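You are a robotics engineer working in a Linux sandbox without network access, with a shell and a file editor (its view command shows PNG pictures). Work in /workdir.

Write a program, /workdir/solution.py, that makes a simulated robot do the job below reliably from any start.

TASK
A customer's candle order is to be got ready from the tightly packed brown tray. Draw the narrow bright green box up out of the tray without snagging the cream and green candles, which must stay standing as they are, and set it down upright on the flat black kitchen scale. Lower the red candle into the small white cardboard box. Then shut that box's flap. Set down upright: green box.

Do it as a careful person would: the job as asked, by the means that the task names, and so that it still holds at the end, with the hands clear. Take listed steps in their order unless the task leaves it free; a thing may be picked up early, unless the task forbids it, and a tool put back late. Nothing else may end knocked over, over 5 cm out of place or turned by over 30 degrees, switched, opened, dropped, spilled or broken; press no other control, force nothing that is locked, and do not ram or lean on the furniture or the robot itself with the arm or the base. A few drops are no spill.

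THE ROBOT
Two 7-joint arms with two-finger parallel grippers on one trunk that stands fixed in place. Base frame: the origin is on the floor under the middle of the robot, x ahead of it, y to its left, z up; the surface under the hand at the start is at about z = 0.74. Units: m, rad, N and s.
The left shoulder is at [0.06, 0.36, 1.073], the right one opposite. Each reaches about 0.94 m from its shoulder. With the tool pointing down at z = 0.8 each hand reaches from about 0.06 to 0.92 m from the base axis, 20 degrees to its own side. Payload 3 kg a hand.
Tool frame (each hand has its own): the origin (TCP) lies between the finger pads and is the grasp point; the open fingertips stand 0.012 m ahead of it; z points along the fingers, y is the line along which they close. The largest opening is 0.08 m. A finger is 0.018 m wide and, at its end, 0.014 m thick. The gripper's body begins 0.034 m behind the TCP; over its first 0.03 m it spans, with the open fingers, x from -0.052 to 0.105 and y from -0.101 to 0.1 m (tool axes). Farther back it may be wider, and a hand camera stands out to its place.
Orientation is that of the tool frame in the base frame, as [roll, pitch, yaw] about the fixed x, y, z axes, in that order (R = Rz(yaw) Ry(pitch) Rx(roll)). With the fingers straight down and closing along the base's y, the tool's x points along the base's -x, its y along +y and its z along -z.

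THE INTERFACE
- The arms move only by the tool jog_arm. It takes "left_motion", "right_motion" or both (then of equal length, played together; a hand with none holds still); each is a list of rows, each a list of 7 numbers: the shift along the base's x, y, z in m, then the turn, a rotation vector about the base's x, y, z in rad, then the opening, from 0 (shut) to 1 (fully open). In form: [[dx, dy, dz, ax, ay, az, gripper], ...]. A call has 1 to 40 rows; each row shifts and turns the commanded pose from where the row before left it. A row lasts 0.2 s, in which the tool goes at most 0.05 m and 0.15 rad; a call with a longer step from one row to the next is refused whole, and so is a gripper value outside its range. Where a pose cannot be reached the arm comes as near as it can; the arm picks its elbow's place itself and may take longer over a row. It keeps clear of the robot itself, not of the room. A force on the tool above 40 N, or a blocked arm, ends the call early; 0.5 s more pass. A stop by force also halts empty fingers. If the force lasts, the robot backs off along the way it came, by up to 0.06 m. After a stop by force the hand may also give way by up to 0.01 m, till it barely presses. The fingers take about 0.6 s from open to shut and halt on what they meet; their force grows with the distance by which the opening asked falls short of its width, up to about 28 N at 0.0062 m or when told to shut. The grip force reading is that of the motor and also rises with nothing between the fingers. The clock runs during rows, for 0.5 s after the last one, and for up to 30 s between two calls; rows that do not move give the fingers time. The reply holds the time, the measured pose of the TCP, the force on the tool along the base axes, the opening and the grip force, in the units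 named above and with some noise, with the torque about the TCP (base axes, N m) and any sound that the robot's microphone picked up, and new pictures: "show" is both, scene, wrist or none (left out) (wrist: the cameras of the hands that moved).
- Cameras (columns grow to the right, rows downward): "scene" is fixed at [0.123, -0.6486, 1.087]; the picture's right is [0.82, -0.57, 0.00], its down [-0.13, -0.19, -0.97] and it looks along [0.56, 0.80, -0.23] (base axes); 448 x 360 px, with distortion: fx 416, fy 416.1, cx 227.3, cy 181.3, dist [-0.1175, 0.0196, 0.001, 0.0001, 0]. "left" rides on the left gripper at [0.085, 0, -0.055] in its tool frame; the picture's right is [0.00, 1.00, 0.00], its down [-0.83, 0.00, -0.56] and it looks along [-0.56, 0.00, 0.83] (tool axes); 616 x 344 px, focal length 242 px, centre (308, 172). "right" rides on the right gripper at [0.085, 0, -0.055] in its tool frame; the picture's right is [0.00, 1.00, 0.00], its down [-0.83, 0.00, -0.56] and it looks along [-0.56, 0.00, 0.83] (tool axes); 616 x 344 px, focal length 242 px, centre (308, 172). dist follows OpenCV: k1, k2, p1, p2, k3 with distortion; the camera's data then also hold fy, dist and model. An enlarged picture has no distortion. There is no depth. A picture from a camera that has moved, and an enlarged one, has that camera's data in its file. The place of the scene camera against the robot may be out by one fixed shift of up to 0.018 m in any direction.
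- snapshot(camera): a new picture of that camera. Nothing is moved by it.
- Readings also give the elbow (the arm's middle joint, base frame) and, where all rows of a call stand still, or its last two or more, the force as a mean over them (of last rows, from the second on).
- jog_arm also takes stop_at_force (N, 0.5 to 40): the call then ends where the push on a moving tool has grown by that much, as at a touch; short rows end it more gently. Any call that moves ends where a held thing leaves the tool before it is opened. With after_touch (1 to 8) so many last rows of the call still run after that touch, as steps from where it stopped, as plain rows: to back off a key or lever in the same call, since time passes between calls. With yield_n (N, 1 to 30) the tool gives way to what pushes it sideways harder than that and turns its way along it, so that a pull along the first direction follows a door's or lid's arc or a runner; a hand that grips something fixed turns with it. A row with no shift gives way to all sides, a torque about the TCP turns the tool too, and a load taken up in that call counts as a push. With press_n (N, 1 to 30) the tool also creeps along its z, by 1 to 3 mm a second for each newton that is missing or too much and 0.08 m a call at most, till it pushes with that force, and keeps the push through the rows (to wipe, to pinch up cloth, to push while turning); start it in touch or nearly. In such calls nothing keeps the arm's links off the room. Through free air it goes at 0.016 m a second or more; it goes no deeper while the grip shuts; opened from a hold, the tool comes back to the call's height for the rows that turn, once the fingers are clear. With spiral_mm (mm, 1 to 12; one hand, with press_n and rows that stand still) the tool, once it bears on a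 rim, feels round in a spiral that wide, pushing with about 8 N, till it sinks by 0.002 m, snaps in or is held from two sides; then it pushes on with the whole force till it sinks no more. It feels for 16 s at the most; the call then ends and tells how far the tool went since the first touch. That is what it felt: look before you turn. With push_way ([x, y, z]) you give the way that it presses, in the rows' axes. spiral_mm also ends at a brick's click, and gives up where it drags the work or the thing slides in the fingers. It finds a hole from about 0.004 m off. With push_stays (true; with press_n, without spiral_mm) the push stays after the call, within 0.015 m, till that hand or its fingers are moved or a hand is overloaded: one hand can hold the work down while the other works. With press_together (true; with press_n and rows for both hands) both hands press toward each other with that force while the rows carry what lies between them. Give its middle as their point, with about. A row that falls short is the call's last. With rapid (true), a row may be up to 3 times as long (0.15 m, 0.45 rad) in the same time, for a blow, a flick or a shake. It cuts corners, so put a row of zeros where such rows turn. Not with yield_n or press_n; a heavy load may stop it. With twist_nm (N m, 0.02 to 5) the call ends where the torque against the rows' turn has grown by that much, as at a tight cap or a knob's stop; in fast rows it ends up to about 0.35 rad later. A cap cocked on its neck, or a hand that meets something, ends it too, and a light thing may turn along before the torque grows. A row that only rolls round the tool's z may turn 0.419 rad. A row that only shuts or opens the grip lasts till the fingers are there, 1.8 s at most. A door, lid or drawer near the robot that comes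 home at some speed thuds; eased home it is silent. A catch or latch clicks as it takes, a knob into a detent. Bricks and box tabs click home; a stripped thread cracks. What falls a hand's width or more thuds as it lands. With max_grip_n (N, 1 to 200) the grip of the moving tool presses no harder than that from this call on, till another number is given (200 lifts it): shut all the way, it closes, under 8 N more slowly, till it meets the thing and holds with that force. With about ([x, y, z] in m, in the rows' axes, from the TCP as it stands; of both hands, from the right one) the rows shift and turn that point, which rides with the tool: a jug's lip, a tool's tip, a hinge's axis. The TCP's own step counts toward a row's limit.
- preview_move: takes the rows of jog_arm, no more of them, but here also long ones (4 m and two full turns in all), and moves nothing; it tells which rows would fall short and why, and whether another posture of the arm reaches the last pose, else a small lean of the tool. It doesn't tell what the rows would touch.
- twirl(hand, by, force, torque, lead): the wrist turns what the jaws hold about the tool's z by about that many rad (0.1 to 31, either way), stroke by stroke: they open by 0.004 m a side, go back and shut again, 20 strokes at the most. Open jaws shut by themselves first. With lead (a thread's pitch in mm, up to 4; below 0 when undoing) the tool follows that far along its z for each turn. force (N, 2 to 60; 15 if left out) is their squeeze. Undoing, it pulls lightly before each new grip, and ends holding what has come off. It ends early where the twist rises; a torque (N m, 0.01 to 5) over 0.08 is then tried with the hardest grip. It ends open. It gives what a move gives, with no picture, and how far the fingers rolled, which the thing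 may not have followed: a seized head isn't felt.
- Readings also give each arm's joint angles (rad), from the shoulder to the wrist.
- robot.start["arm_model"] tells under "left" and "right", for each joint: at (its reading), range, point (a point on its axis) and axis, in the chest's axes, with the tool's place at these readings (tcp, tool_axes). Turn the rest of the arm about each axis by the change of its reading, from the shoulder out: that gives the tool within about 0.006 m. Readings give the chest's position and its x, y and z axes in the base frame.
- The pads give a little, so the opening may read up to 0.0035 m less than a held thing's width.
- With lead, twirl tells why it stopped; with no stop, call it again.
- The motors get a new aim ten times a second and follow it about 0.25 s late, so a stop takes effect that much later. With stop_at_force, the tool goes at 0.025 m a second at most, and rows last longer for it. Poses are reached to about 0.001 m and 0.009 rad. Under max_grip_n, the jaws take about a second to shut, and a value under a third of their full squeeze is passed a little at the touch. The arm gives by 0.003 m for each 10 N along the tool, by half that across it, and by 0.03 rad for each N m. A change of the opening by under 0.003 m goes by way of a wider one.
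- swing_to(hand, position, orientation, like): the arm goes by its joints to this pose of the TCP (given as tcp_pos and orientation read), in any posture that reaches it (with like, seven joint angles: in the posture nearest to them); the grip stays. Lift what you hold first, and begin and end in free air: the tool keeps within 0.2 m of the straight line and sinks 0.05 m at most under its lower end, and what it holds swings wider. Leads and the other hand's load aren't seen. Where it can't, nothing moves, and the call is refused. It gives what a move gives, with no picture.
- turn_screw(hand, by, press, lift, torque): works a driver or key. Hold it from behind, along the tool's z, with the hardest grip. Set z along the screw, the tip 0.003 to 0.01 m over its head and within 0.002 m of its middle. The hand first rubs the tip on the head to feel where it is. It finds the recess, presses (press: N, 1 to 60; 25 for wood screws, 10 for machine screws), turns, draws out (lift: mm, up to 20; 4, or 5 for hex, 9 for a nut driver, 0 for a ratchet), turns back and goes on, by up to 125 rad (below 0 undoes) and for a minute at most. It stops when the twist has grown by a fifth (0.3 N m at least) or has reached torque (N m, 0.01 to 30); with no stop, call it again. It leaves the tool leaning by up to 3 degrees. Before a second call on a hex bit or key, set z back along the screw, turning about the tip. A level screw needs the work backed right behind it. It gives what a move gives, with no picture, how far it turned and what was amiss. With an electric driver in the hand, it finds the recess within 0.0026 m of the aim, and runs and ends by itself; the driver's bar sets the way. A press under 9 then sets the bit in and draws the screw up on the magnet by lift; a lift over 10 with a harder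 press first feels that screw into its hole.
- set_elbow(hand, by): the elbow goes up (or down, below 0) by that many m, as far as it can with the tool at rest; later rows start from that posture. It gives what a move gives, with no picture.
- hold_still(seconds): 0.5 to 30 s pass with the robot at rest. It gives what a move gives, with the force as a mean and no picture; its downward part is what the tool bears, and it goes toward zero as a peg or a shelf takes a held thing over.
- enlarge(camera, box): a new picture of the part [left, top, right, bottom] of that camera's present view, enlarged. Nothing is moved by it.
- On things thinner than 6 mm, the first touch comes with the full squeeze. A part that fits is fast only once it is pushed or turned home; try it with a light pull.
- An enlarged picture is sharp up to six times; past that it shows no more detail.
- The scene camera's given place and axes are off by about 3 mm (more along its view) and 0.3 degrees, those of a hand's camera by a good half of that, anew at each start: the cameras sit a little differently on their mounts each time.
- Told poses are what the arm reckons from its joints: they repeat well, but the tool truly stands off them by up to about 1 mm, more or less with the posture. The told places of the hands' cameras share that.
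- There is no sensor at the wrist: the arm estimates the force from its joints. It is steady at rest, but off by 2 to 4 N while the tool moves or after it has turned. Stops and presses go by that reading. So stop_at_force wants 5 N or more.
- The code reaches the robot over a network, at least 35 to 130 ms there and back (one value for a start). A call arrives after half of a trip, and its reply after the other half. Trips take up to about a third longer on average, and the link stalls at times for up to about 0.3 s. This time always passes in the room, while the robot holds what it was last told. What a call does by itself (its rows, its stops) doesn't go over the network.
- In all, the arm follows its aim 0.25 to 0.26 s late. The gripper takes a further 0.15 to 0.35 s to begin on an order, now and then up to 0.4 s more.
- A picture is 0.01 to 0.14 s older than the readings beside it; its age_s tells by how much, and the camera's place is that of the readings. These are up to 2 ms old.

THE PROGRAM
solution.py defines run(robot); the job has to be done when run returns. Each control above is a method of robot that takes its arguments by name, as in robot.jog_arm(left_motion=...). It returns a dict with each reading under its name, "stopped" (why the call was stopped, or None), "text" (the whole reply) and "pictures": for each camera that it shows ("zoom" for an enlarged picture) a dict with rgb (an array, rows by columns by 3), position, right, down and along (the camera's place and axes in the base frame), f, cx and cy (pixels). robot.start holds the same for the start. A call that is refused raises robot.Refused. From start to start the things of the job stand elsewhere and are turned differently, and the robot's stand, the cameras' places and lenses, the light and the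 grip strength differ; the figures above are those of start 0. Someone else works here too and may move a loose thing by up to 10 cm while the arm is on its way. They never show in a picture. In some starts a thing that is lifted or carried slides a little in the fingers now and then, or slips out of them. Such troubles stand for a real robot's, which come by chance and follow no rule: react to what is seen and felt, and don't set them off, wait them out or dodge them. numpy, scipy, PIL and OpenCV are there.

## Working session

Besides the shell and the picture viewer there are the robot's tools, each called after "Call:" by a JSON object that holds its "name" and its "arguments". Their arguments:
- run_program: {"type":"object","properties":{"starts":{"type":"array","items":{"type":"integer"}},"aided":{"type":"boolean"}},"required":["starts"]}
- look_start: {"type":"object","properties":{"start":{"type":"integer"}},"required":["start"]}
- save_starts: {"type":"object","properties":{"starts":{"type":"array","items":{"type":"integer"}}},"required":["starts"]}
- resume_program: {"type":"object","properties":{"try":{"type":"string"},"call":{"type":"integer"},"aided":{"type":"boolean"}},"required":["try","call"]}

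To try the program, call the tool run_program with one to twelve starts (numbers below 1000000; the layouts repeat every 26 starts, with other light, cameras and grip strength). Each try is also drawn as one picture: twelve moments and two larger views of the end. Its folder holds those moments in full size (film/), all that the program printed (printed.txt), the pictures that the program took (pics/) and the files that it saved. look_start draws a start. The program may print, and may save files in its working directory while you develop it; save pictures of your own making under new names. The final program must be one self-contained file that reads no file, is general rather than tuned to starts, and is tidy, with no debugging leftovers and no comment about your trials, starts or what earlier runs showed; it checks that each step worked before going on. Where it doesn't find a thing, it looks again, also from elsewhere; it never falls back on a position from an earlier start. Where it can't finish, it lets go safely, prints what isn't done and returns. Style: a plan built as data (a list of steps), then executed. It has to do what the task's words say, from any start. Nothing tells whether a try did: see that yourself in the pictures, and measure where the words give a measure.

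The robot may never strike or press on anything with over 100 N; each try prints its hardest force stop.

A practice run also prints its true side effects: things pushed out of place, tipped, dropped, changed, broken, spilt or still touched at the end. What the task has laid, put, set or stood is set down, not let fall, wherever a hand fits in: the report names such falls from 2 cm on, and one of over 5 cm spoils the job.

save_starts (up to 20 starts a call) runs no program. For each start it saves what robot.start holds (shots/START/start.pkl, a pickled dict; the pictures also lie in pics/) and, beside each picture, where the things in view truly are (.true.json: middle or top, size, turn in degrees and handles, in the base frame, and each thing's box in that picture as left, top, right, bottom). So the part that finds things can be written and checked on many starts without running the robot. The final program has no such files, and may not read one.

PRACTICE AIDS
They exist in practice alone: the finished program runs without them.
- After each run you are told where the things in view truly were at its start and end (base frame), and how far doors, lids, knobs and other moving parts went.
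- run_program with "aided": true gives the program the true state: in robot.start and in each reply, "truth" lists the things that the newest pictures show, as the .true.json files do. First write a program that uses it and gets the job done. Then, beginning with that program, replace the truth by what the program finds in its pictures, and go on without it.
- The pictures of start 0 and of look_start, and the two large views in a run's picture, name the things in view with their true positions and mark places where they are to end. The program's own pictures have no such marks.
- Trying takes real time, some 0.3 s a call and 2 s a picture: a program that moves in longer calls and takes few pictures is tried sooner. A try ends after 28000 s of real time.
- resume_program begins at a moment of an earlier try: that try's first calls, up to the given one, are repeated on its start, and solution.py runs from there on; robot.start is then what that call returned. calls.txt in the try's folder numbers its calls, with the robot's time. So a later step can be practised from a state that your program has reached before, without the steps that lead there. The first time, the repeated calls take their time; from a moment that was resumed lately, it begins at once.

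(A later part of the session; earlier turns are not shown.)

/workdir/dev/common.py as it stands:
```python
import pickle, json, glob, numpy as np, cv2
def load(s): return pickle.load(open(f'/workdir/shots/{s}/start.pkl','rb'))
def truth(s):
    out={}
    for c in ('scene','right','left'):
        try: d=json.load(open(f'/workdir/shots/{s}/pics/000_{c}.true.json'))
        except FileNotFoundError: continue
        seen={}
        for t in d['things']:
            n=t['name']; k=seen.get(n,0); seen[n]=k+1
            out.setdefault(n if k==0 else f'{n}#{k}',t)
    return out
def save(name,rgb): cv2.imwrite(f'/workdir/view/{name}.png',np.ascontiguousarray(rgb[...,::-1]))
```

```bash
cd /workdir; python3 - <<'E'
import sys; sys.path.insert(0,'dev')
from common import *
ims=[load(s)['pictures']['right']['rgb'] for s in range(12)]
save('m_right',np.vstack([np.hstack(ims[i:i+3]) for i in range(0,12,3)]))
ims=[load(s)['pictures']['scene']['rgb'] for s in [0,1,2,3,4,5,8,10,11,13,24,25]]
save('m_scene',np.vstack([np.hstack(ims[i:i+4]) for i in range(0,12,4)]))
E
```

```text
(no output)
```

View /workdir/view/m_right.png

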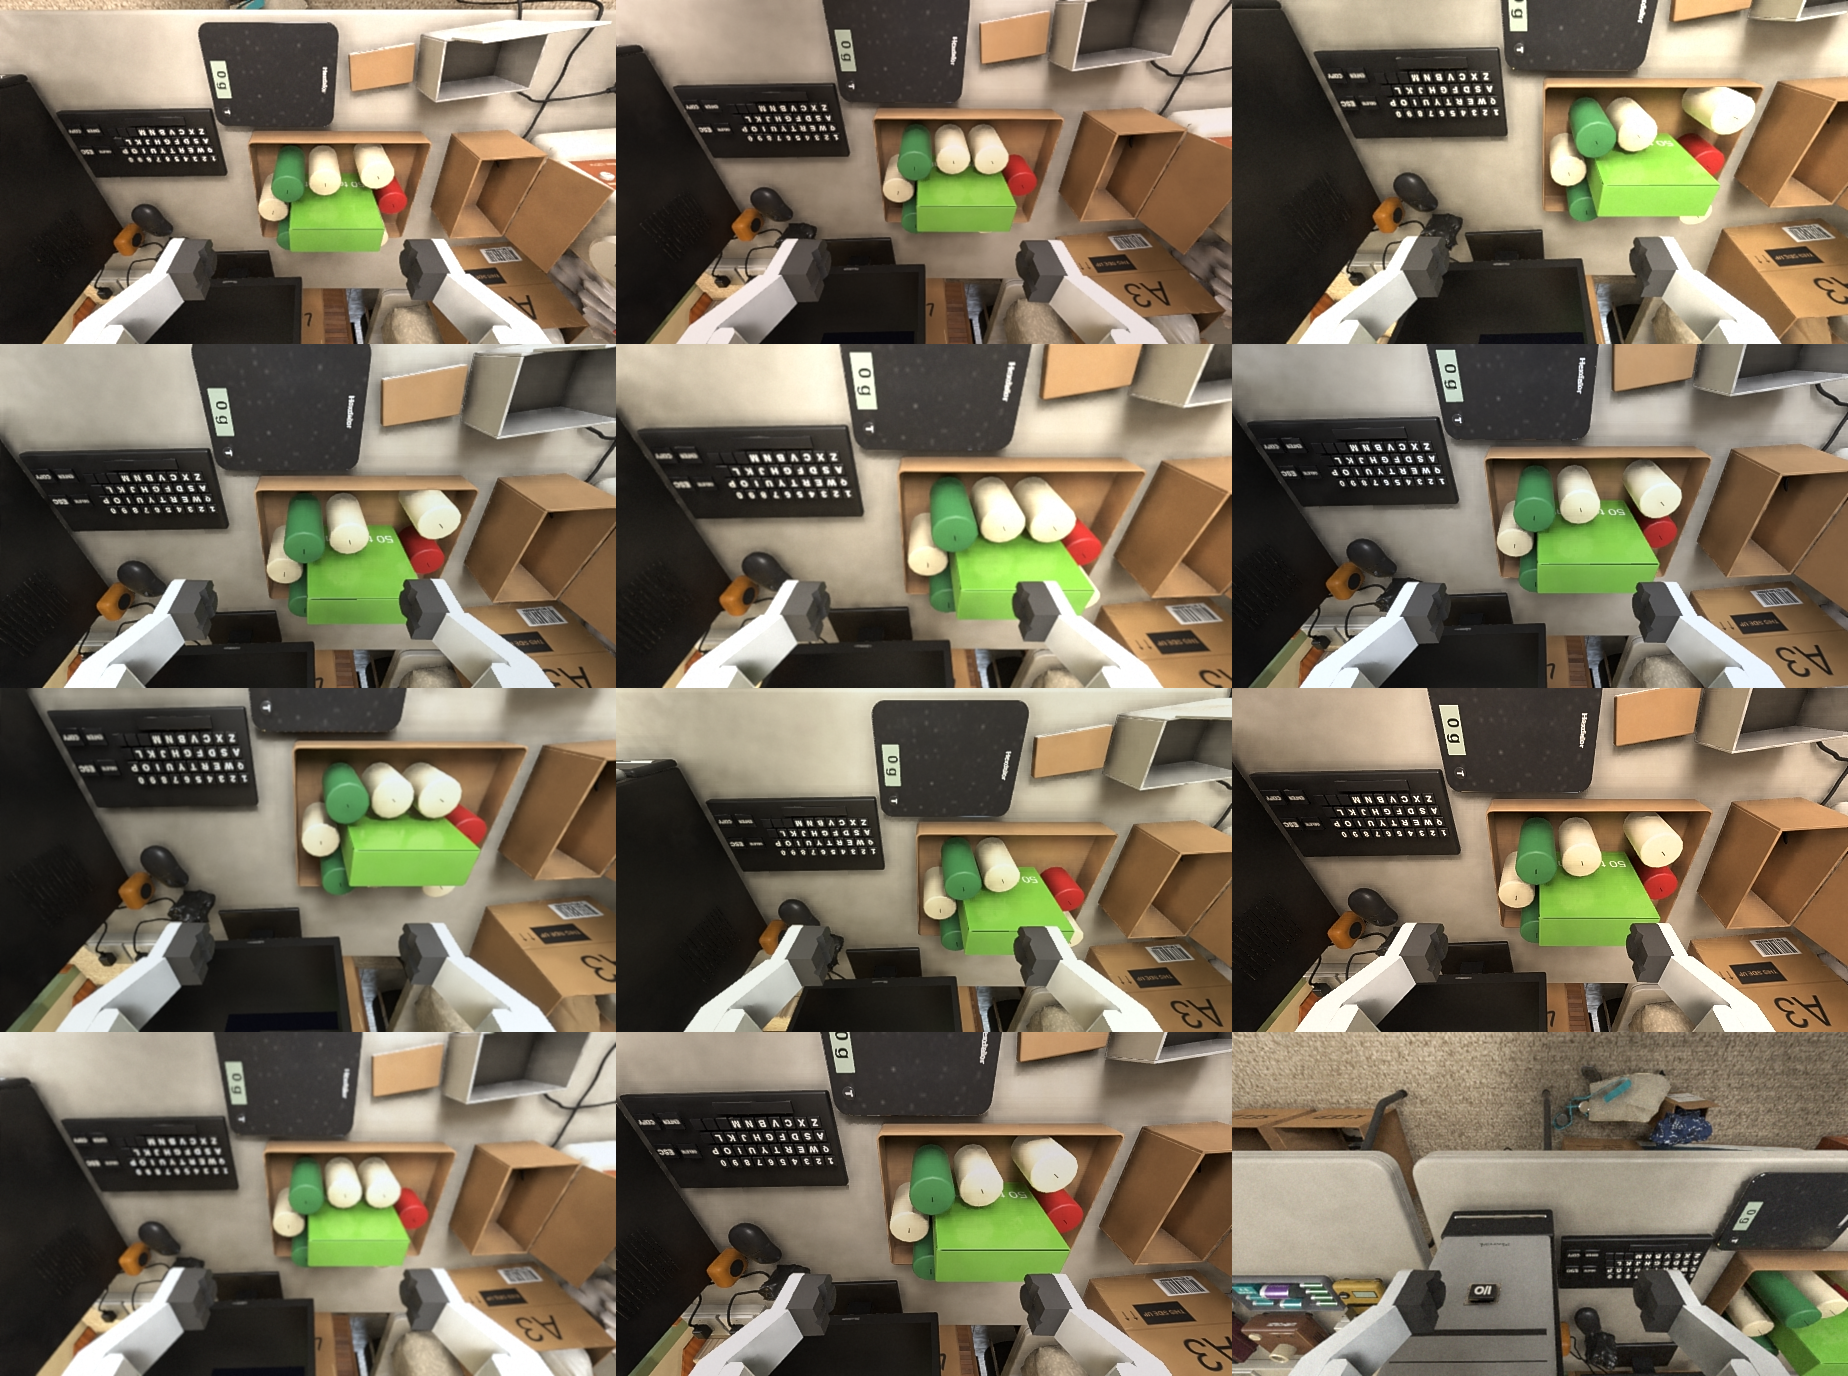

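View /workdir/view/m_scene.png

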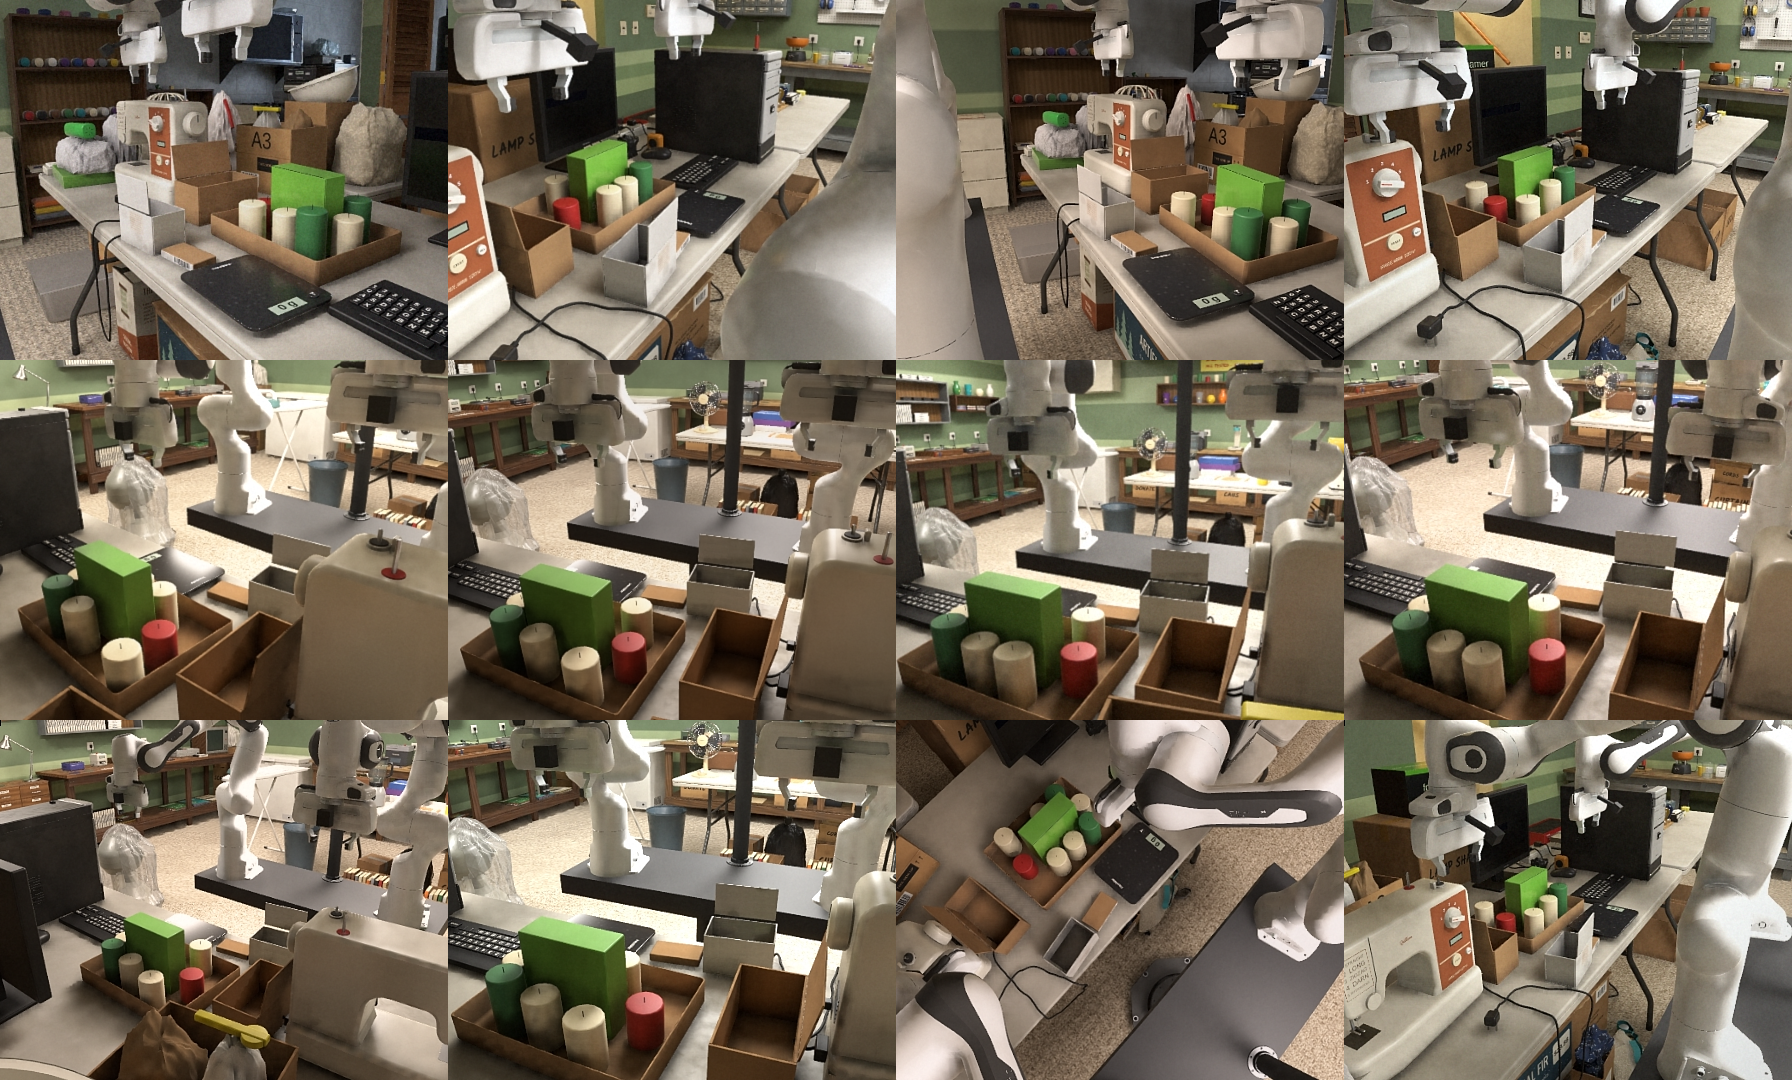

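```bash
cd /workdir; python3 - <<'E'
import sys; sys.path.insert(0,'dev')
from common import *
for s in range(26):
    t=truth(s); r=np.array(t['red pillar candle']['centre'])
    out=set()
    for c in ('scene','right','left'):
        for v in json.load(open(f'/workdir/shots/{s}/pics/000_{c}.true.json'))['things']:
            if 'candle' in v['name'] and 'red' not in v['name']:
                d=np.array(v['centre'])-r
                out.add((v['name'][:5],round(float(d[0]),3),round(float(d[1]),3),v['size'][2],round(float(np.hypot(*d[:2])),3)))
    print(s,sorted(out))
names=set()
for s in range(26): names|=set(truth(s))
print(names)
ims=[load(s)['pictures']['left']['rgb'] for s in [1,4,8,9,10,11,16,17,24]]
save('m_left',np.vstack([np.hstack(ims[i:i+3]) for i in range(0,9,3)]))
E
```

```text
0 [('cream', -0.084, -0.049, 0.09, 0.097), ('cream', 0.086, -0.028, 0.09, 0.09)]
1 [('cream', -0.068, -0.075, 0.09, 0.101), ('cream', 0.089, -0.061, 0.09, 0.108)]
2 [('cream', -0.097, -0.01, 0.09, 0.098), ('cream', 0.096, 0.005, 0.09, 0.096), ('green', -0.068, -0.209, 0.11, 0.22)]
3 [('cream', -0.097, -0.017, 0.09, 0.098), ('cream', 0.084, -0.013, 0.09, 0.085)]
4 [('cream', -0.068, -0.142, 0.09, 0.157), ('cream', -0.068, -0.075, 0.09, 0.101), ('cream', 0.089, 0.021, 0.09, 0.091), ('green', -0.068, -0.209, 0.11, 0.22)]
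5 [('cream', -0.078, -0.027, 0.09, 0.083), ('cream', -0.068, -0.142, 0.09, 0.157), ('cream', 0.088, -0.035, 0.09, 0.095), ('green', -0.068, -0.209, 0.11, 0.22)]
6 [('cream', -0.068, -0.075, 0.09, 0.101), ('cream', 0.091, -0.027, 0.09, 0.095), ('green', -0.068, -0.209, 0.11, 0.22)]
7 [('cream', 0.068, -0.075, 0.09, 0.101), ('cream', 0.086, 0.019, 0.09, 0.088), ('green', -0.068, -0.209, 0.11, 0.22)]
8 [('cream', -0.085, -0.029, 0.09, 0.09), ('cream', -0.068, -0.142, 0.09, 0.157), ('cream', 0.068, -0.075, 0.09, 0.101), ('green', -0.068, -0.209, 0.11, 0.22)]
9 [('cream', -0.068, -0.075, 0.09, 0.101), ('cream', 0.092, -0.046, 0.09, 0.103)]
10 [('cream', -0.091, -0.051, 0.09, 0.104), ('cream', -0.068, -0.142, 0.09, 0.157), ('cream', 0.068, -0.075, 0.09, 0.101), ('green', -0.068, -0.209, 0.11, 0.22)]
11 [('cream', -0.094, -0.053, 0.09, 0.108), ('cream', 0.09, -0.045, 0.09, 0.101)]
12 [('cream', -0.086, -0.062, 0.09, 0.106), ('cream', 0.092, -0.048, 0.09, 0.104)]
13 [('cream', -0.068, -0.075, 0.09, 0.101), ('cream', 0.085, -0.052, 0.09, 0.1), ('green', -0.068, -0.209, 0.11, 0.22)]
14 [('cream', -0.093, -0.041, 0.09, 0.102), ('cream', 0.068, -0.075, 0.09, 0.101), ('green', -0.068, -0.209, 0.11, 0.22)]
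15 [('cream', -0.068, -0.075, 0.09, 0.101), ('cream', 0.096, 0.02, 0.09, 0.098)]
16 [('cream', -0.086, -0.033, 0.09, 0.092), ('cream', 0.095, -0.02, 0.09, 0.097)]
17 [('cream', -0.095, -0.057, 0.09, 0.111), ('cream', 0.094, -0.063, 0.09, 0.113)]
18 [('cream', -0.089, 0.005, 0.09, 0.089), ('cream', 0.083, -0.057, 0.09, 0.101), ('green', -0.068, -0.209, 0.11, 0.22)]
19 [('cream', -0.095, -0.064, 0.09, 0.115), ('cream', 0.068, -0.075, 0.09, 0.101)]
20 [('cream', -0.077, -0.045, 0.09, 0.089), ('cream', 0.068, -0.075, 0.09, 0.101)]
21 [('cream', -0.085, -0.038, 0.09, 0.093), ('cream', -0.068, -0.142, 0.09, 0.157), ('cream', 0.091, -0.051, 0.09, 0.104), ('green', -0.068, -0.209, 0.11, 0.22)]
22 [('cream', -0.093, -0.014, 0.09, 0.094), ('cream', 0.085, -0.03, 0.09, 0.09), ('green', -0.068, -0.209, 0.11, 0.22)]
23 [('cream', 0.068, -0.075, 0.09, 0.101), ('cream', 0.078, 0.021, 0.09, 0.081), ('green', -0.068, -0.209, 0.11, 0.22)]
24 [('cream', -0.068, -0.075, 0.09, 0.101), ('cream', 0.092, -0.018, 0.09, 0.094), ('green', -0.068, -0.209, 0.11, 0.22)]
25 [('cream', -0.082, -0.033, 0.09, 0.088), ('cream', 0.085, -0.002, 0.09, 0.085), ('green', -0.068, -0.209, 0.11, 0.22)]
{'kitchen scale', 'sewing machine bobbin winder', 'sewing machine start and stop button', 'sewing machine reverse button', 'small white box', 'sewing machine winder spindle', 'small brown carton left flap', 'cream pillar candle#2', 'red pillar candle', 'sewing machine', 'box of tea lights', 'sewing machine hand wheel', 'small white box front flap', 'sewing machine stitch dial', 'cream pillar candle', 'sewing machine power switch', 'computer tower power button', 'kitchen scale tare button', 'green pillar candle', 'small white box inside', 'sewing machine plug', 'cream pillar candle#1'}
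```

View /workdir/view/m_left.png

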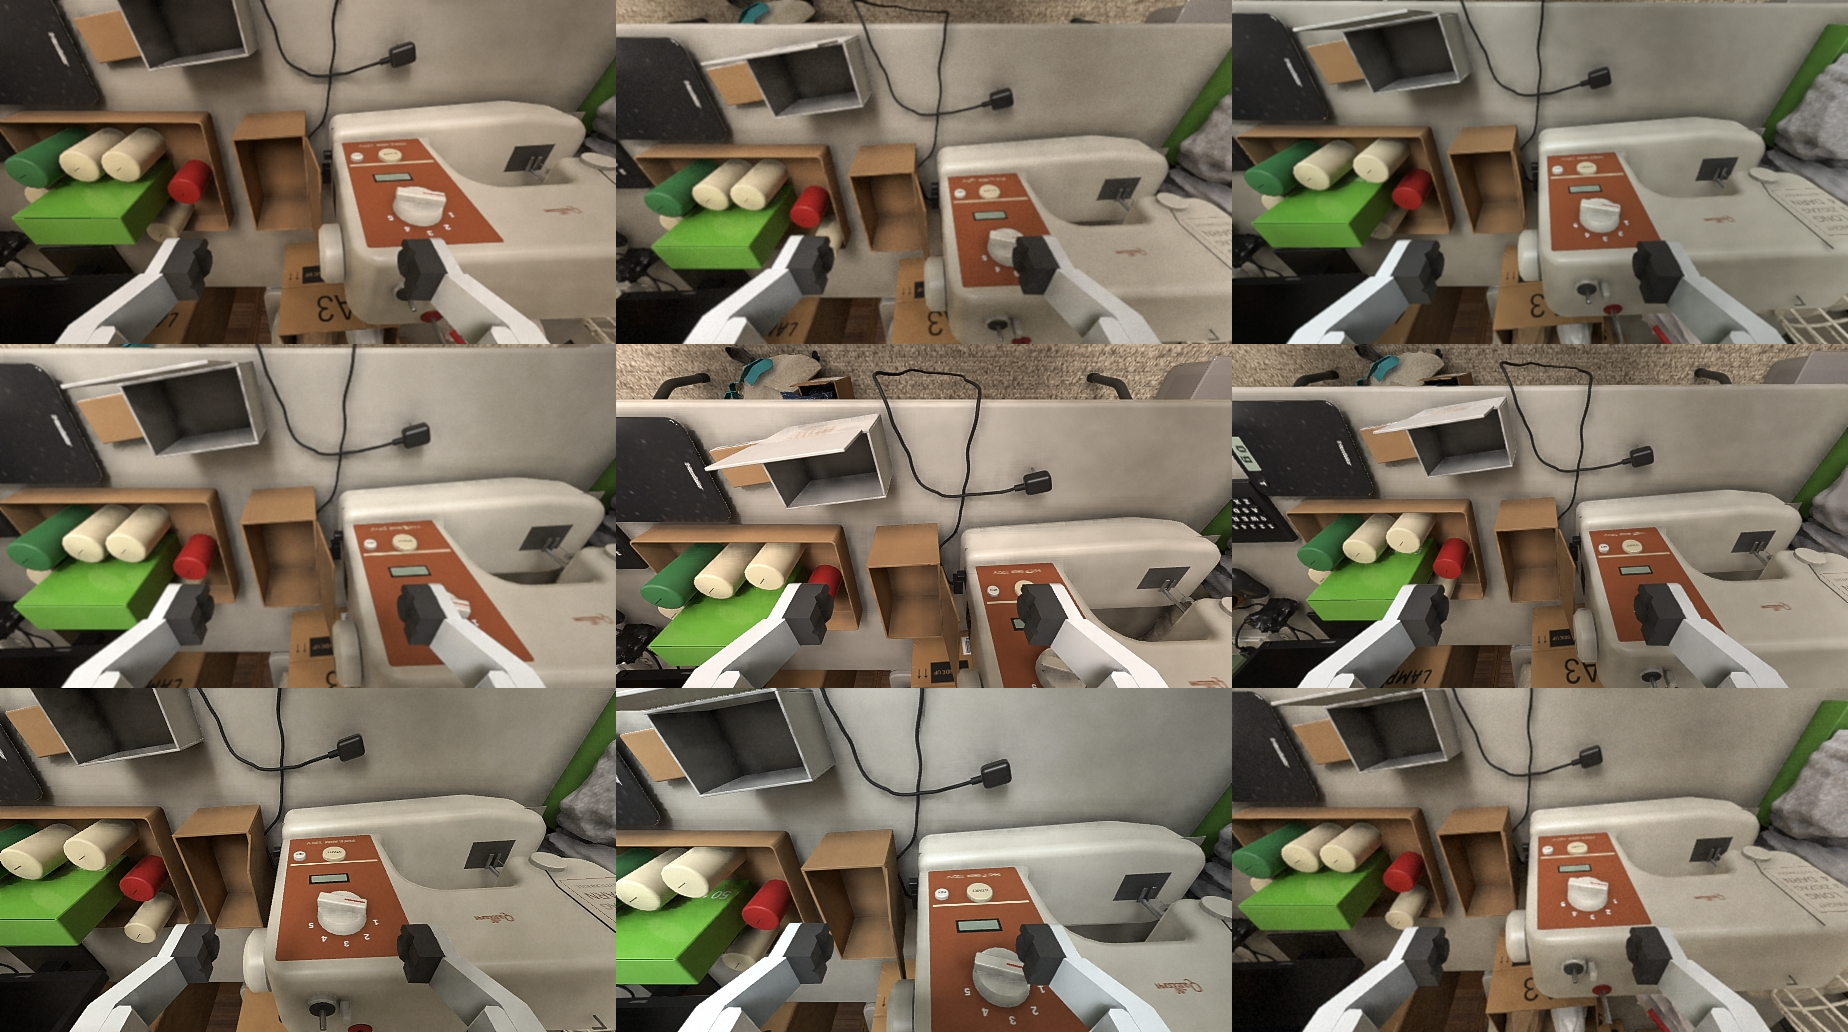

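```bash
cd /workdir; cat > dev/lib0.py <<'E'
import numpy as np, cv2, pickle, time
from scipy.spatial.transform import Rotation as Rot

def down(yaw, lean=0.0, roll=0.0):
    """tool x points along yaw; lean>0 tips the fingers toward tool x"""
    x=np.array([np.cos(yaw),np.sin(yaw),0]); z=np.array([0,0,-1.0]); y=np.cross(z,x)
    return np.column_stack([x,y,z])@Rot.from_rotvec([0,lean,0]).as_matrix()@Rot.from_rotvec([roll,0,0]).as_matrix()

class B:
    def __init__(s,robot):
        s.r=robot; s.last=robot.start; s.g={'left':1.0,'right':1.0}; s.n=0
    def pose(s,h):
        return np.array(s.last[h+'_tcp_pos']),Rot.from_euler('xyz',s.last[h+'_orientation']).as_matrix()
    def rows(s,h,p,R,step=0.04,turn=0.13,g=None):
        p0,R0=s.pose(h); d=np.array(p)-p0
        w=Rot.from_matrix((R0 if R is None else R)@R0.T).as_rotvec()
        n=max(1,int(np.ceil(max(np.linalg.norm(d)/step,np.linalg.norm(w)/turn))))
        if g is not None: s.g[h]=g
        return [[*map(float,d/n),*map(float,w/n),s.g[h]]]*n
    def go(s,h,p,R=None,step=0.04,turn=0.13,g=None,**k):
        rows=s.rows(h,p,R,step,turn,g)
        for i in range(0,len(rows),40):
            s.last=s.r.jog_arm(**{h+'_motion':rows[i:i+40]},**k)
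            if s.last['stopped']: break
        q,Rq=s.pose(h)
        print('go',h,np.round(p,4),'err',np.round(q-p,4),'ang',None if R is None else round(float(np.linalg.norm(Rot.from_matrix(R@Rq.T).as_rotvec())),4),'F',s.last[h+'_wrist_force'],'open',s.last[h+'_opening'],'t',s.last['time'],s.last['stopped'],s.sound())
        return s.last
    def sound(s):
        return [l for l in s.last['text'].split('\n') if 'sound' in l.lower() or 'hear' in l.lower()]
    def grip(s,h,g,n=4,**k):
        s.g[h]=g
        s.last=s.r.jog_arm(**{h+'_motion':[[0,0,0,0,0,0,g]]*n},**k)
        print('grip',h,g,s.last[h+'_opening'],s.last[h+'_grip_force'],s.last[h+'_wrist_force'],s.last['stopped'])
    def snap(s,c):
        r=s.r.snapshot(camera=c); s.truth=r.get('truth'); return r
def find(tr,name):
    for t in tr:
        if t['name']==name: return t
E
cat > dev/exp1.py <<'E'
def run(robot):
    b=B(robot)
    print(robot.start.keys()); print(type(robot.start.get('truth')), str(robot.start.get('truth'))[:400])
    print([m for m in dir(robot) if not m.startswith('_')])
    r=b.go('left',[0.5,0.25,1.1],down(np.pi),show='wrist'); print(r['text']); print(r.keys())
    b.go('left',[0.55,0.17,1.0],down(np.pi,0.0),show='wrist')
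    r=robot.enlarge(camera='left',box=[154,0,462,172]); print(r['text']); print({k:(v if k!='rgb' else v.shape) for k,v in r['pictures']['zoom'].items()})
    b.go('left',[0.53,0.17,1.0],down(np.pi,0.55),show='wrist')
    b.go('left',[0.55,0.17,0.95],down(np.pi,0.9),show='wrist')
    b.go('left',[0.5,0.25,1.12],down(np.pi,0.0))
    # look at the right hand from the side
    b.go('right',[0.5,-0.15,1.0],down(np.pi))
    b.go('left',[0.5,0.15,1.03],down(np.pi/2,-0.97),show='wrist')
    r=robot.enlarge(camera='left',box=[154,60,462,284])
    b.go('right',[0.5,-0.15,1.0],down(np.pi/2))
    r=robot.enlarge(camera='left',box=[154,60,462,284])
    print(robot.preview_move(right_motion=[[0.31,0.11,-0.1,0,0,0,1]])['text'])
    print(robot.preview_move(right_motion=[[0.1,0.11,-0.1,0,0,0,1]]))
E
cat dev/lib0.py dev/exp1.py > solution.py
```

```text
(no output)
```

Call:
{"name": "run_program", "arguments": {"starts": [0], "aided": true}}

```text
start 0: the program ran to its end; ended at 15 s after 13 calls; force stops 0; side effects: none; picture: runs/003_start0/film.png
truly, at the start (base frame, m): box of tea lights middle [0.76, -0.04, 0.826], turned -90.0 degrees; kitchen scale middle [0.53, -0.15, 0.749], turned 0.0 degrees; red pillar candle middle [0.76, 0.085, 0.779], turned -90.0 degrees; small white box inside top [0.495, 0.165, 0.743], turned -82.0 degrees; small white box front flap middle [0.45, 0.159, 0.864], turned to 92.0 degrees (shut 0.0, open 150.0); cream pillar candle middle [0.676, 0.036, 0.789], turned 117.0 degrees; cream pillar candle middle [0.846, 0.057, 0.789], turned 40.0 degrees; sewing machine winder spindle middle [0.69, 0.404, 1.046], turned to -0.0 degrees (shut 0.0, open 360.0); sewing machine bobbin winder middle [0.69, 0.412, 1.043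], slid to 0.0 (shut 0.0, open 0.012); sewing machine stitch dial middle [0.637, 0.423, 0.98], turned to 0.0 degrees (shut 0.0, open 144.0); sewing machine hand wheel middle [0.715, 0.341, 0.98], turned to -0.0 degrees (shut 0.0, open 360.0); sewing machine reverse button middle [0.647, 0.381, 0.875], slid to -0.0 (shut 0.0, open 0.003); sewing machine start and stop button middle [0.644, 0.426, 0.875], slid to -0.0 (shut 0.0, open 0.003); small brown carton left flap middle [0.727, 0.325, 0.885], turned to 100.1 degrees (shut 0.0, open 150.0); sewing machine power switch middle [0.672, 0.345, 0.825], slid to 0.0 (shut 0.0, open 0.014); sewing machine middle [0.694, 0.546, 0.908], turned -86.0 degrees
truly, at the end (base frame, m): box of tea lights middle [0.76, -0.04, 0.826], turned -90.0 degrees; kitchen scale middle [0.53, -0.15, 0.749], turned 0.0 degrees; red pillar candle middle [0.76, 0.085, 0.779], turned -90.0 degrees; small white box front flap middle [0.45, 0.159, 0.864], turned to 92.0 degrees (shut 0.0, open 150.0); cream pillar candle middle [0.676, 0.036, 0.789], turned 117.0 degrees; small white box middle [0.495, 0.165, 0.782], turned -82.0 degrees; kitchen scale tare button middle [0.585, -0.236, 0.759], slid to -0.0 (shut 0.0, open 0.002); green pillar candle middle [0.692, -0.124, 0.799], turned -90.0 degrees; sewing machine hand wheel middle [0.715, 0.341, 0.98], turned to -0.0 degrees (shut 0.0, open 360.0); cream pillar candle middle [0.692, -0.057, 0.789], turned -90.0 degrees; flat packet middle [0.512, 0.035, 0.749], turned -81.0 degrees; keyboard Z key middle [0.623, -0.292, 0.759], slid to -0.0 (shut 0.0, open 0.003); sewing machine stitch dial middle [0.637, 0.423, 0.98], turned to 0.0 degrees (shut 0.0, open 144.0); keyboard A key middle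 [0.643, -0.288, 0.759], slid to -0.0 (shut 0.0, open 0.003); keyboard X key middle [0.623, -0.311, 0.759], slid to -0.0 (shut 0.0, open 0.003); small brown carton left flap middle [0.727, 0.325, 0.885], turned to 100.1 degrees (shut 0.0, open 150.0)
truly, parts that move: small white box front flap turns from 0 (shut) to 150 (open) degrees: 92 at the start, 92 to 92 on the way, 92 at the end; sewing machine winder spindle turns from 0 (shut) to 360 (open) degrees: -0 at the start, -0 to -0 on the way, -0 at the end; sewing machine bobbin winder slides from 0 (shut) to 12 (open) mm: 0 at the start, 0 to 0 on the way, 0 at the end; sewing machine stitch dial turns from 0 (shut) to 144 (open) degrees: 0 at the start, 0 to 0 on the way, 0 at the end; sewing machine hand wheel turns from 0 (shut) to 360 (open) degrees: -0 at the start, -0 to -0 on the way, -0 at the end; sewing machine reverse button slides from 0 (shut) to 3 (open) mm: -0 at the start, -0 to -0 on the way, -0 at the end; sewing machine start and stop button slides from 0 (shut) to 3 (open) mm: -0 at the start, -0 to -0 on the way, -0 at the end; small brown carton left flap turns from 0 (shut) to 150 (open) degrees: 100.1 at the start, 100.1 to 100.1 on the way, 100.1 at the end
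, 'centre': [0.53, -0.15, 0.749], 'size': [0.17, 0.22, 0.018], 'yaw': 0.0, 'tilt': 0, 'foot_top_z': [0.74, 0.758]}, {'name': 'red pillar candle', 'centre': [0.76, 0.085, 0.779], 'size': [0.06, 0.06, 0.07], 'yaw': -90.0, 'tilt': 0, 'foot_top_z': [0.744, 0.814]}, {'name': 'small white box inside', 'top': [0.495, 0.165, 0.743], 'size': [0.123, 0.073], 'yaw': -82.0}, {'name': 'small white box front flap', 'centre': [0.45, 0.159, 0.864], 'handles': [[0.449, 0.158, 0.898]], 'moves': 'turns', 'axis': [0.14, -0.99, 0.0], 'pivot': [0.453, 0.159, 0.83], 'now': 92.0, 'shut_open': [0.0, 150.0]}, {'name': 'cream pillar candle', 'centre': [0.676, 0.036, 0.789], 'size': [0.06, 0.06, 0.09], 'yaw': 117.0, 'tilt': 0, 'foot_top_z': [0.744, 0.834]}, {'name': 'cream pillar candle', 'centre': [0.846, 0.057, 0.789], 'size': [0.06, 0.06, 0.09], 'yaw': 40.0, 'tilt': 0, 'foot_top_z': [0.744, 0.834]}, {'name': 'small white box', 'centre': [0.495, 0.165, 0.782], 'size': [0.135, 0.085, 0.085], 'yaw': -82.0, 'tilt': 0, 'foot_top_z': [0.74, 0.825]}, {'name': 'kitchen scale tare button', 'centre': [0.585, -0.236, 0.759], 'handles': [[0.585, -0.236, 0.761]], 'moves': 'slides', 'axis': [0.0, 0.0, -1.0], 'now': -0.0, 'shut_open': [0.0, 0.002]}, {'name': 'green pillar candle', 'centre': [0.692, -0.124, 0.799], 'size': [0.06, 0.06, 0.11], 'yaw': -90.0, 'tilt': 0, 'foot_top_z': [0.744, 0.854]}, {'name': 'sewing machine hand wheel', 'centre': [0.715, 0.341, 0.98], 'handles': [[0.715, 0.339, 0.98]], 'moves': 'turns', 'axis': [0.07, -1.0, 0.0], 'pivot': [0.714, 0.355, 0.98], 'now': -0.0, 'shut_open': [0.0, 360.0]}, {'name': 'cream pillar candle', 'centre': [0.692, -0.057, 0.789], 'size': [0.06, 0.06, 0.09], 'yaw': -90.0, 'tilt': 0, 'foot_top_z': [0.744, 0.834]}, {'name': 'flat packet', 'centre': [0.512, 0.035,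 0.749], 'size': [0.105, 0.06, 0.018], 'yaw': -81.0, 'tilt': 0, 'foot_top_z': [0.74, 0.758]}, {'name': 'keyboard Z key', 'centre': [0.623, -0.292, 0.759], 'handles': [[0.623, -0.292, 0.761]], 'moves': 'slides', 'axis': [0.0, 0.0, -1.0], 'now': -0.0, 'shut_open': [0.0, 0.003]}, {'name': 'sewing machine stitch dial', 'centre': [0.637, 0.423, 0.98], 'handles': [[0.631, 0.423, 0.98]], 'moves': 'turns', 'axis': [1.0, 0.07, 0.0], 'pivot': [0.646, 0.424, 0.98], 'now': 0.0, 'shut_open': [0.0, 144.0]}, {'name': 'keyboard A key', 'centre': [0.643, -0.288, 0.759], 'handles': [[0.643, -0.288, 0.761]], 'moves': 'slides', 'axis': [0.0, 0.0, -1.0], 'now': -0.0, 'shut_open': [0.0, 0.003]}], 'pictures': {}}
```

```bash
cd /workdir; ls -R runs/003_start0 | head -80; cat runs/003_start0/calls.txt | cut -c1-200; cut -c1-600 runs/003_start0/printed.txt
```

```text
runs/003_start0:
calls.txt
film
film.png
pics
printed.txt
solution.py

runs/003_start0/film:
00_0s.png
01_0s.png
02_5s.png
03_5s.png
04_5s.png
05_5s.png
06_12s.png
07_12s.png
08_12s.png
09_12s.png
10_15s.png
11_15s.png

runs/003_start0/pics:
000_left.json
000_left.png
000_right.json
000_right.png
000_scene.json
000_scene.png
001_left.json
001_left.png
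002_left.json
002_left.png
003_zoom.json
003_zoom.png
004_left.json
004_left.png
005_left.json
005_left.png
009_left.json
009_left.png
011_zoom.json
011_zoom.png
013_zoom.json
013_zoom.png
1 1.1 s jog_arm
2 2.5 s jog_arm
3 2.5 s enlarge
4 4.1 s jog_arm
5 5.2 s jog_arm
6 7.2 s jog_arm
7 8.5 s jog_arm
8 11.8 s jog_arm
9 11.9 s enlarge
10 15.0 s jog_arm
11 15.1 s enlarge
12 15.1 s preview_move
13 15.2 s preview_move
dict_keys(['stopped', 'text', 'time', 'left_tcp_pos', 'left_orientation', 'left_wrist_force', 'left_ft_torque', 'left_opening', 'left_grip_force', 'left_joint angles', 'left_elbow', 'right_tcp_pos', 'right_orientation', 'right_wrist_force', 'right_ft_torque', 'right_opening', 'right_grip_force', 'right_joint angles', 'right_elbow', 'chest position', 'chest axes', 'truth', 'pictures', 'arm_model'])
<class 'list'> [{'name': 'box of tea lights', 'centre': [0.76, -0.04, 0.826], 'size': [0.16, 0.06, 0.165], 'yaw': -90.0, 'tilt': 0, 'foot_top_z': [0.744, 0.909]}, {'name': 'kitchen scale', 'centre': [0.53, -0.15, 0.749], 'size': [0.17, 0.22, 0.018], 'yaw': 0.0, 'tilt': 0, 'foot_top_z': [0.74, 0.758]}, {'name': 'red pillar candle', 'centre': [0.76, 0.085, 0.779], 'size': [0.06, 0.06, 0.07], 'yaw': -90.0, 'tilt': 
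['Refused', 'start']
go left [0.5  0.25 1.1 ] err [-0.0003  0.     -0.0002] ang 0.003 F [-0.3, 1.0, 0.2] open 0.0801 t 1.1 None []
time: 1.1
left_tcp_pos: [0.4997, 0.25, 1.0998]
left_orientation: [3.14, 0.002, -3.14]
left_wrist_force: [-0.3, 1.0, 0.2]
left_ft_torque: [-0.04, -0.09, -0.08]
left_opening: 0.0801
left_grip_force: 0.1
left_joint angles: [0.061, -0.312, 0.171, 2.327, 0.056, 1.122, 0.201]
left_elbow: [0.039, 0.3472, 1.3992]
right_tcp_pos: [0.5129, -0.088, 1.1315]
right_orientation: [-3.142, 0.0, 3.142]
right_wrist_force: [-0.4, -0.2, 1.4]
right_ft_torque: [0.28, -0.08, 0.06]
right_opening: 0.0801
right_grip_force: 0.0
right_joint angles: [0.447, -0.098, 0.091, 2.025, 0.009, 1.215, 0.534]
right_elbow: [0.1029, -0.3312, 1.395]
left joints allow a turn about the tool's z of: [4.014, -1.92]
chest position: [0.0001, 0.0001, 1.0729]
chest axes: [[1.0, 0.0, -0.0002], [0.0, 1.0, -0.0001], [0.0002, 0.0001, 1.0]]
dict_keys(['stopped', 'text', 'time', 'left_tcp_pos', 'left_orientation', 'left_wrist_force', 'left_ft_torque', 'left_opening', 'left_grip_force', 'left_joint angles', 'left_elbow', 'right_tcp_pos', 'right_orientation', 'right_wrist_force', 'right_ft_torque', 'right_opening', 'right_grip_force', 'right_joint angles', 'right_elbow', "left joints allow a turn about the tool's z of", 'chest position', 'chest axes', 'truth', 'pictures'])
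go left [0.55 0.17 1.  ] err [ 0.0006 -0.0002 -0.0003] ang 0.0026 F [-1.4, 0.5, 0.4] open 0.0801 t 2.5 None []
2.00 times; it has an f, cx and cy of its own
{'position': array([0.4662, 0.1696, 1.0543]), 'right': array([0.0019, 1.    , 0.0011]), 'down': array([ 0.8281, -0.0022,  0.5606]), 'along': array([ 5.606e-01, -2.000e-04, -8.281e-01]), 'f': 483.9, 'cx': 308.0, 'cy': 344.0, 'age_s': 0.038, 'rgb': (344, 616, 3)}
go left [0.53 0.17 1.  ] err [-0.001  -0.0001  0.0014] ang 0.0081 F [-0.1, 0.8, 0.7] open 0.0801 t 4.1 None []
go left [0.55 0.17 0.95] err [ 0.0004  0.0003 -0.0011] ang 0.0061 F [-1.2, -0.2, 0.7] open 0.0801 t 5.2 None []
go left [0.5  0.25 1.12] err [ 0.0004 -0.0001 -0.0004] ang 0.0022 F [-1.2, -0.1, 0.3] open 0.0801 t 7.2 None []
go right [ 0.5  -0.15  1.  ] err [-0.0007 -0.0001  0.0002] ang 0.0006 F [2.3, -0.7, -0.7] open 0.0801 t 8.5 None []
go left [0.5  0.15 1.03] err [0.0006 0.0012 0.0007] ang 0.0038 F [-0.5, 2.9, 1.3] open 0.0801 t 11.8 None []
go right [ 0.5  -0.15  1.  ] err [0.0004 0.     0.0009] ang 0.0053 F [3.3, -3.4, -0.4] open 0.0801 t 15.0 None []
right hand would fall short: row 1 (row 1: the arm is stretched; short by 0.01 m and 0.0 rad; no clear posture reaches the last pose from here; it does with the tool turned by [0.367, -0.367, 0.0] rad about the base axes)
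{'stopped': None, 'text': 'every row is in reach', 'every row is in reach': '', 'truth': [{'name': 'box of tea lights', 'centre': [0.76, -0.04, 0.826], 'size': [0.16, 0.06, 0.165], 'yaw': -90.0, 'tilt': 0, 'foot_top_z': [0.744, 0.909]}, {'name': 'kitchen scale', 'centre': [0.53, -0.15, 0.749], 'size': [0.17, 0.22, 0.018], 'yaw': 0.0, 'tilt': 0, 'foot_top_z': [0.74, 0.758]}, {'name': 'red pillar candle', 'centre': [0.76, 0.085, 0.779], 'size': [0.06, 0.06, 0.07], 'yaw': -90.0, 'tilt': 0, 'foot_top_z': [0.744, 0.814]}, {'name': 'small white box inside', 'top': [0.495, 0.165, 0.743], 'size': [0.1
```

View /workdir/runs/003_start0/film.png

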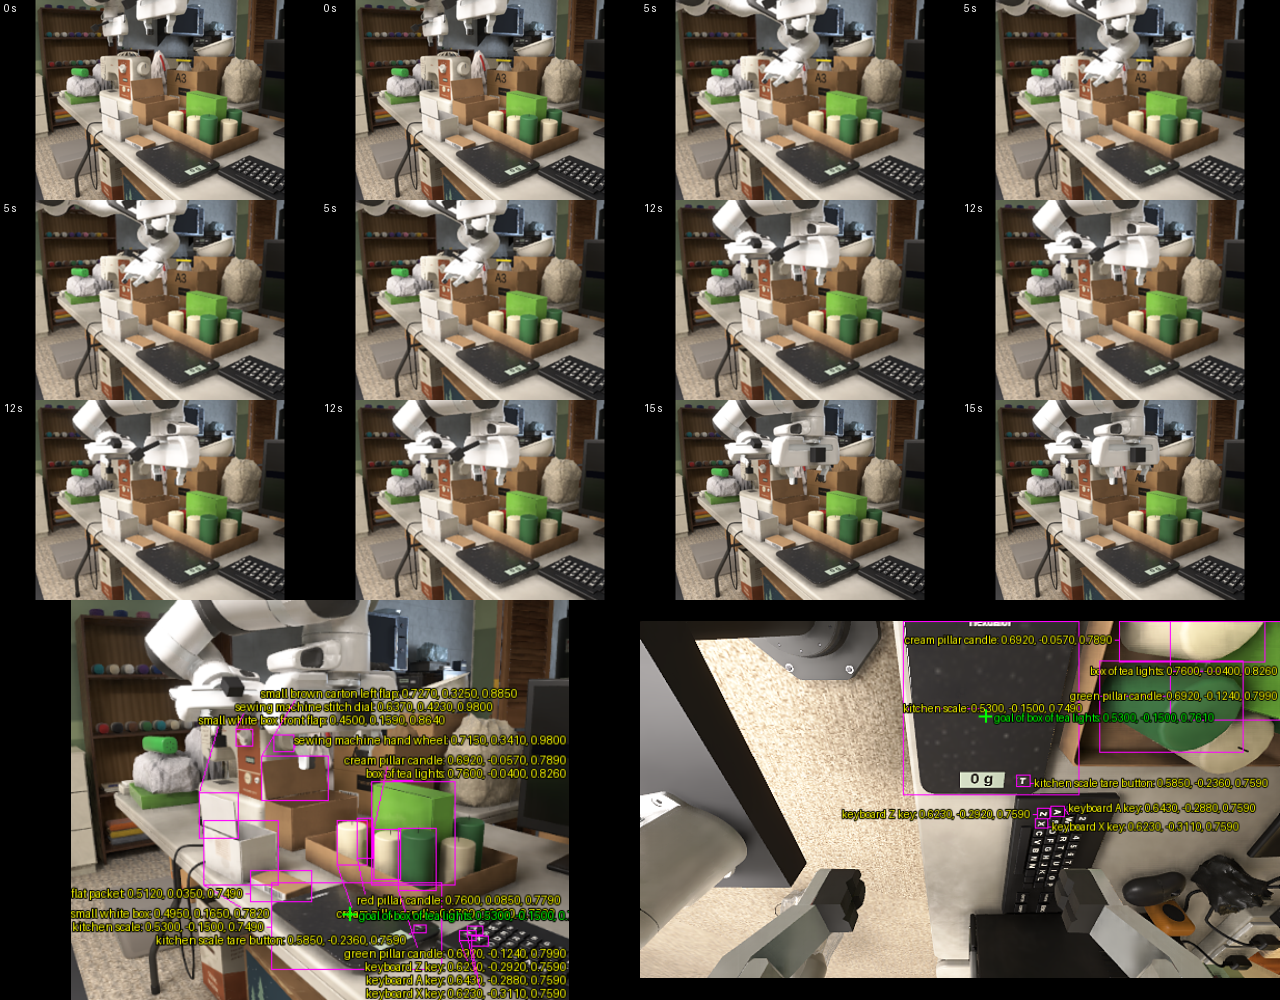

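```bash
cd /workdir; cat > dev/mont.py <<'E'
import sys,cv2,numpy as np,glob
def mont(files,out,cols=2,scale=1.0):
    ims=[]
    for f in files:
        im=cv2.imread(f)
        if scale!=1: im=cv2.resize(im,None,fx=scale,fy=scale,interpolation=cv2.INTER_AREA if scale<1 else cv2.INTER_CUBIC)
        cv2.putText(im,'/'.join(f.split('/')[-3:]).replace('pics/','').replace('.png',''),(3,12),0,0.42,(0,255,255),1); ims.append(im)
    H=max(i.shape[0] for i in ims); W=max(i.shape[1] for i in ims)
    rows=-(-len(ims)//cols); M=np.zeros((rows*H,cols*W,3),np.uint8)
    for k,i in enumerate(ims): M[k//cols*H:k//cols*H+i.shape[0],k%cols*W:k%cols*W+i.shape[1]]=i
    cv2.imwrite(out,M)
if __name__=='__main__':
    mont(sys.argv[3:],'/workdir/view/m.png',int(sys.argv[1]),float(sys.argv[2]))
E
cd runs/003_start0/pics; python3 /workdir/dev/mont.py 2 1 002_left.png 003_zoom.png 004_left.png 005_left.png 009_left.png 011_zoom.png
```

```text
(no output)
```

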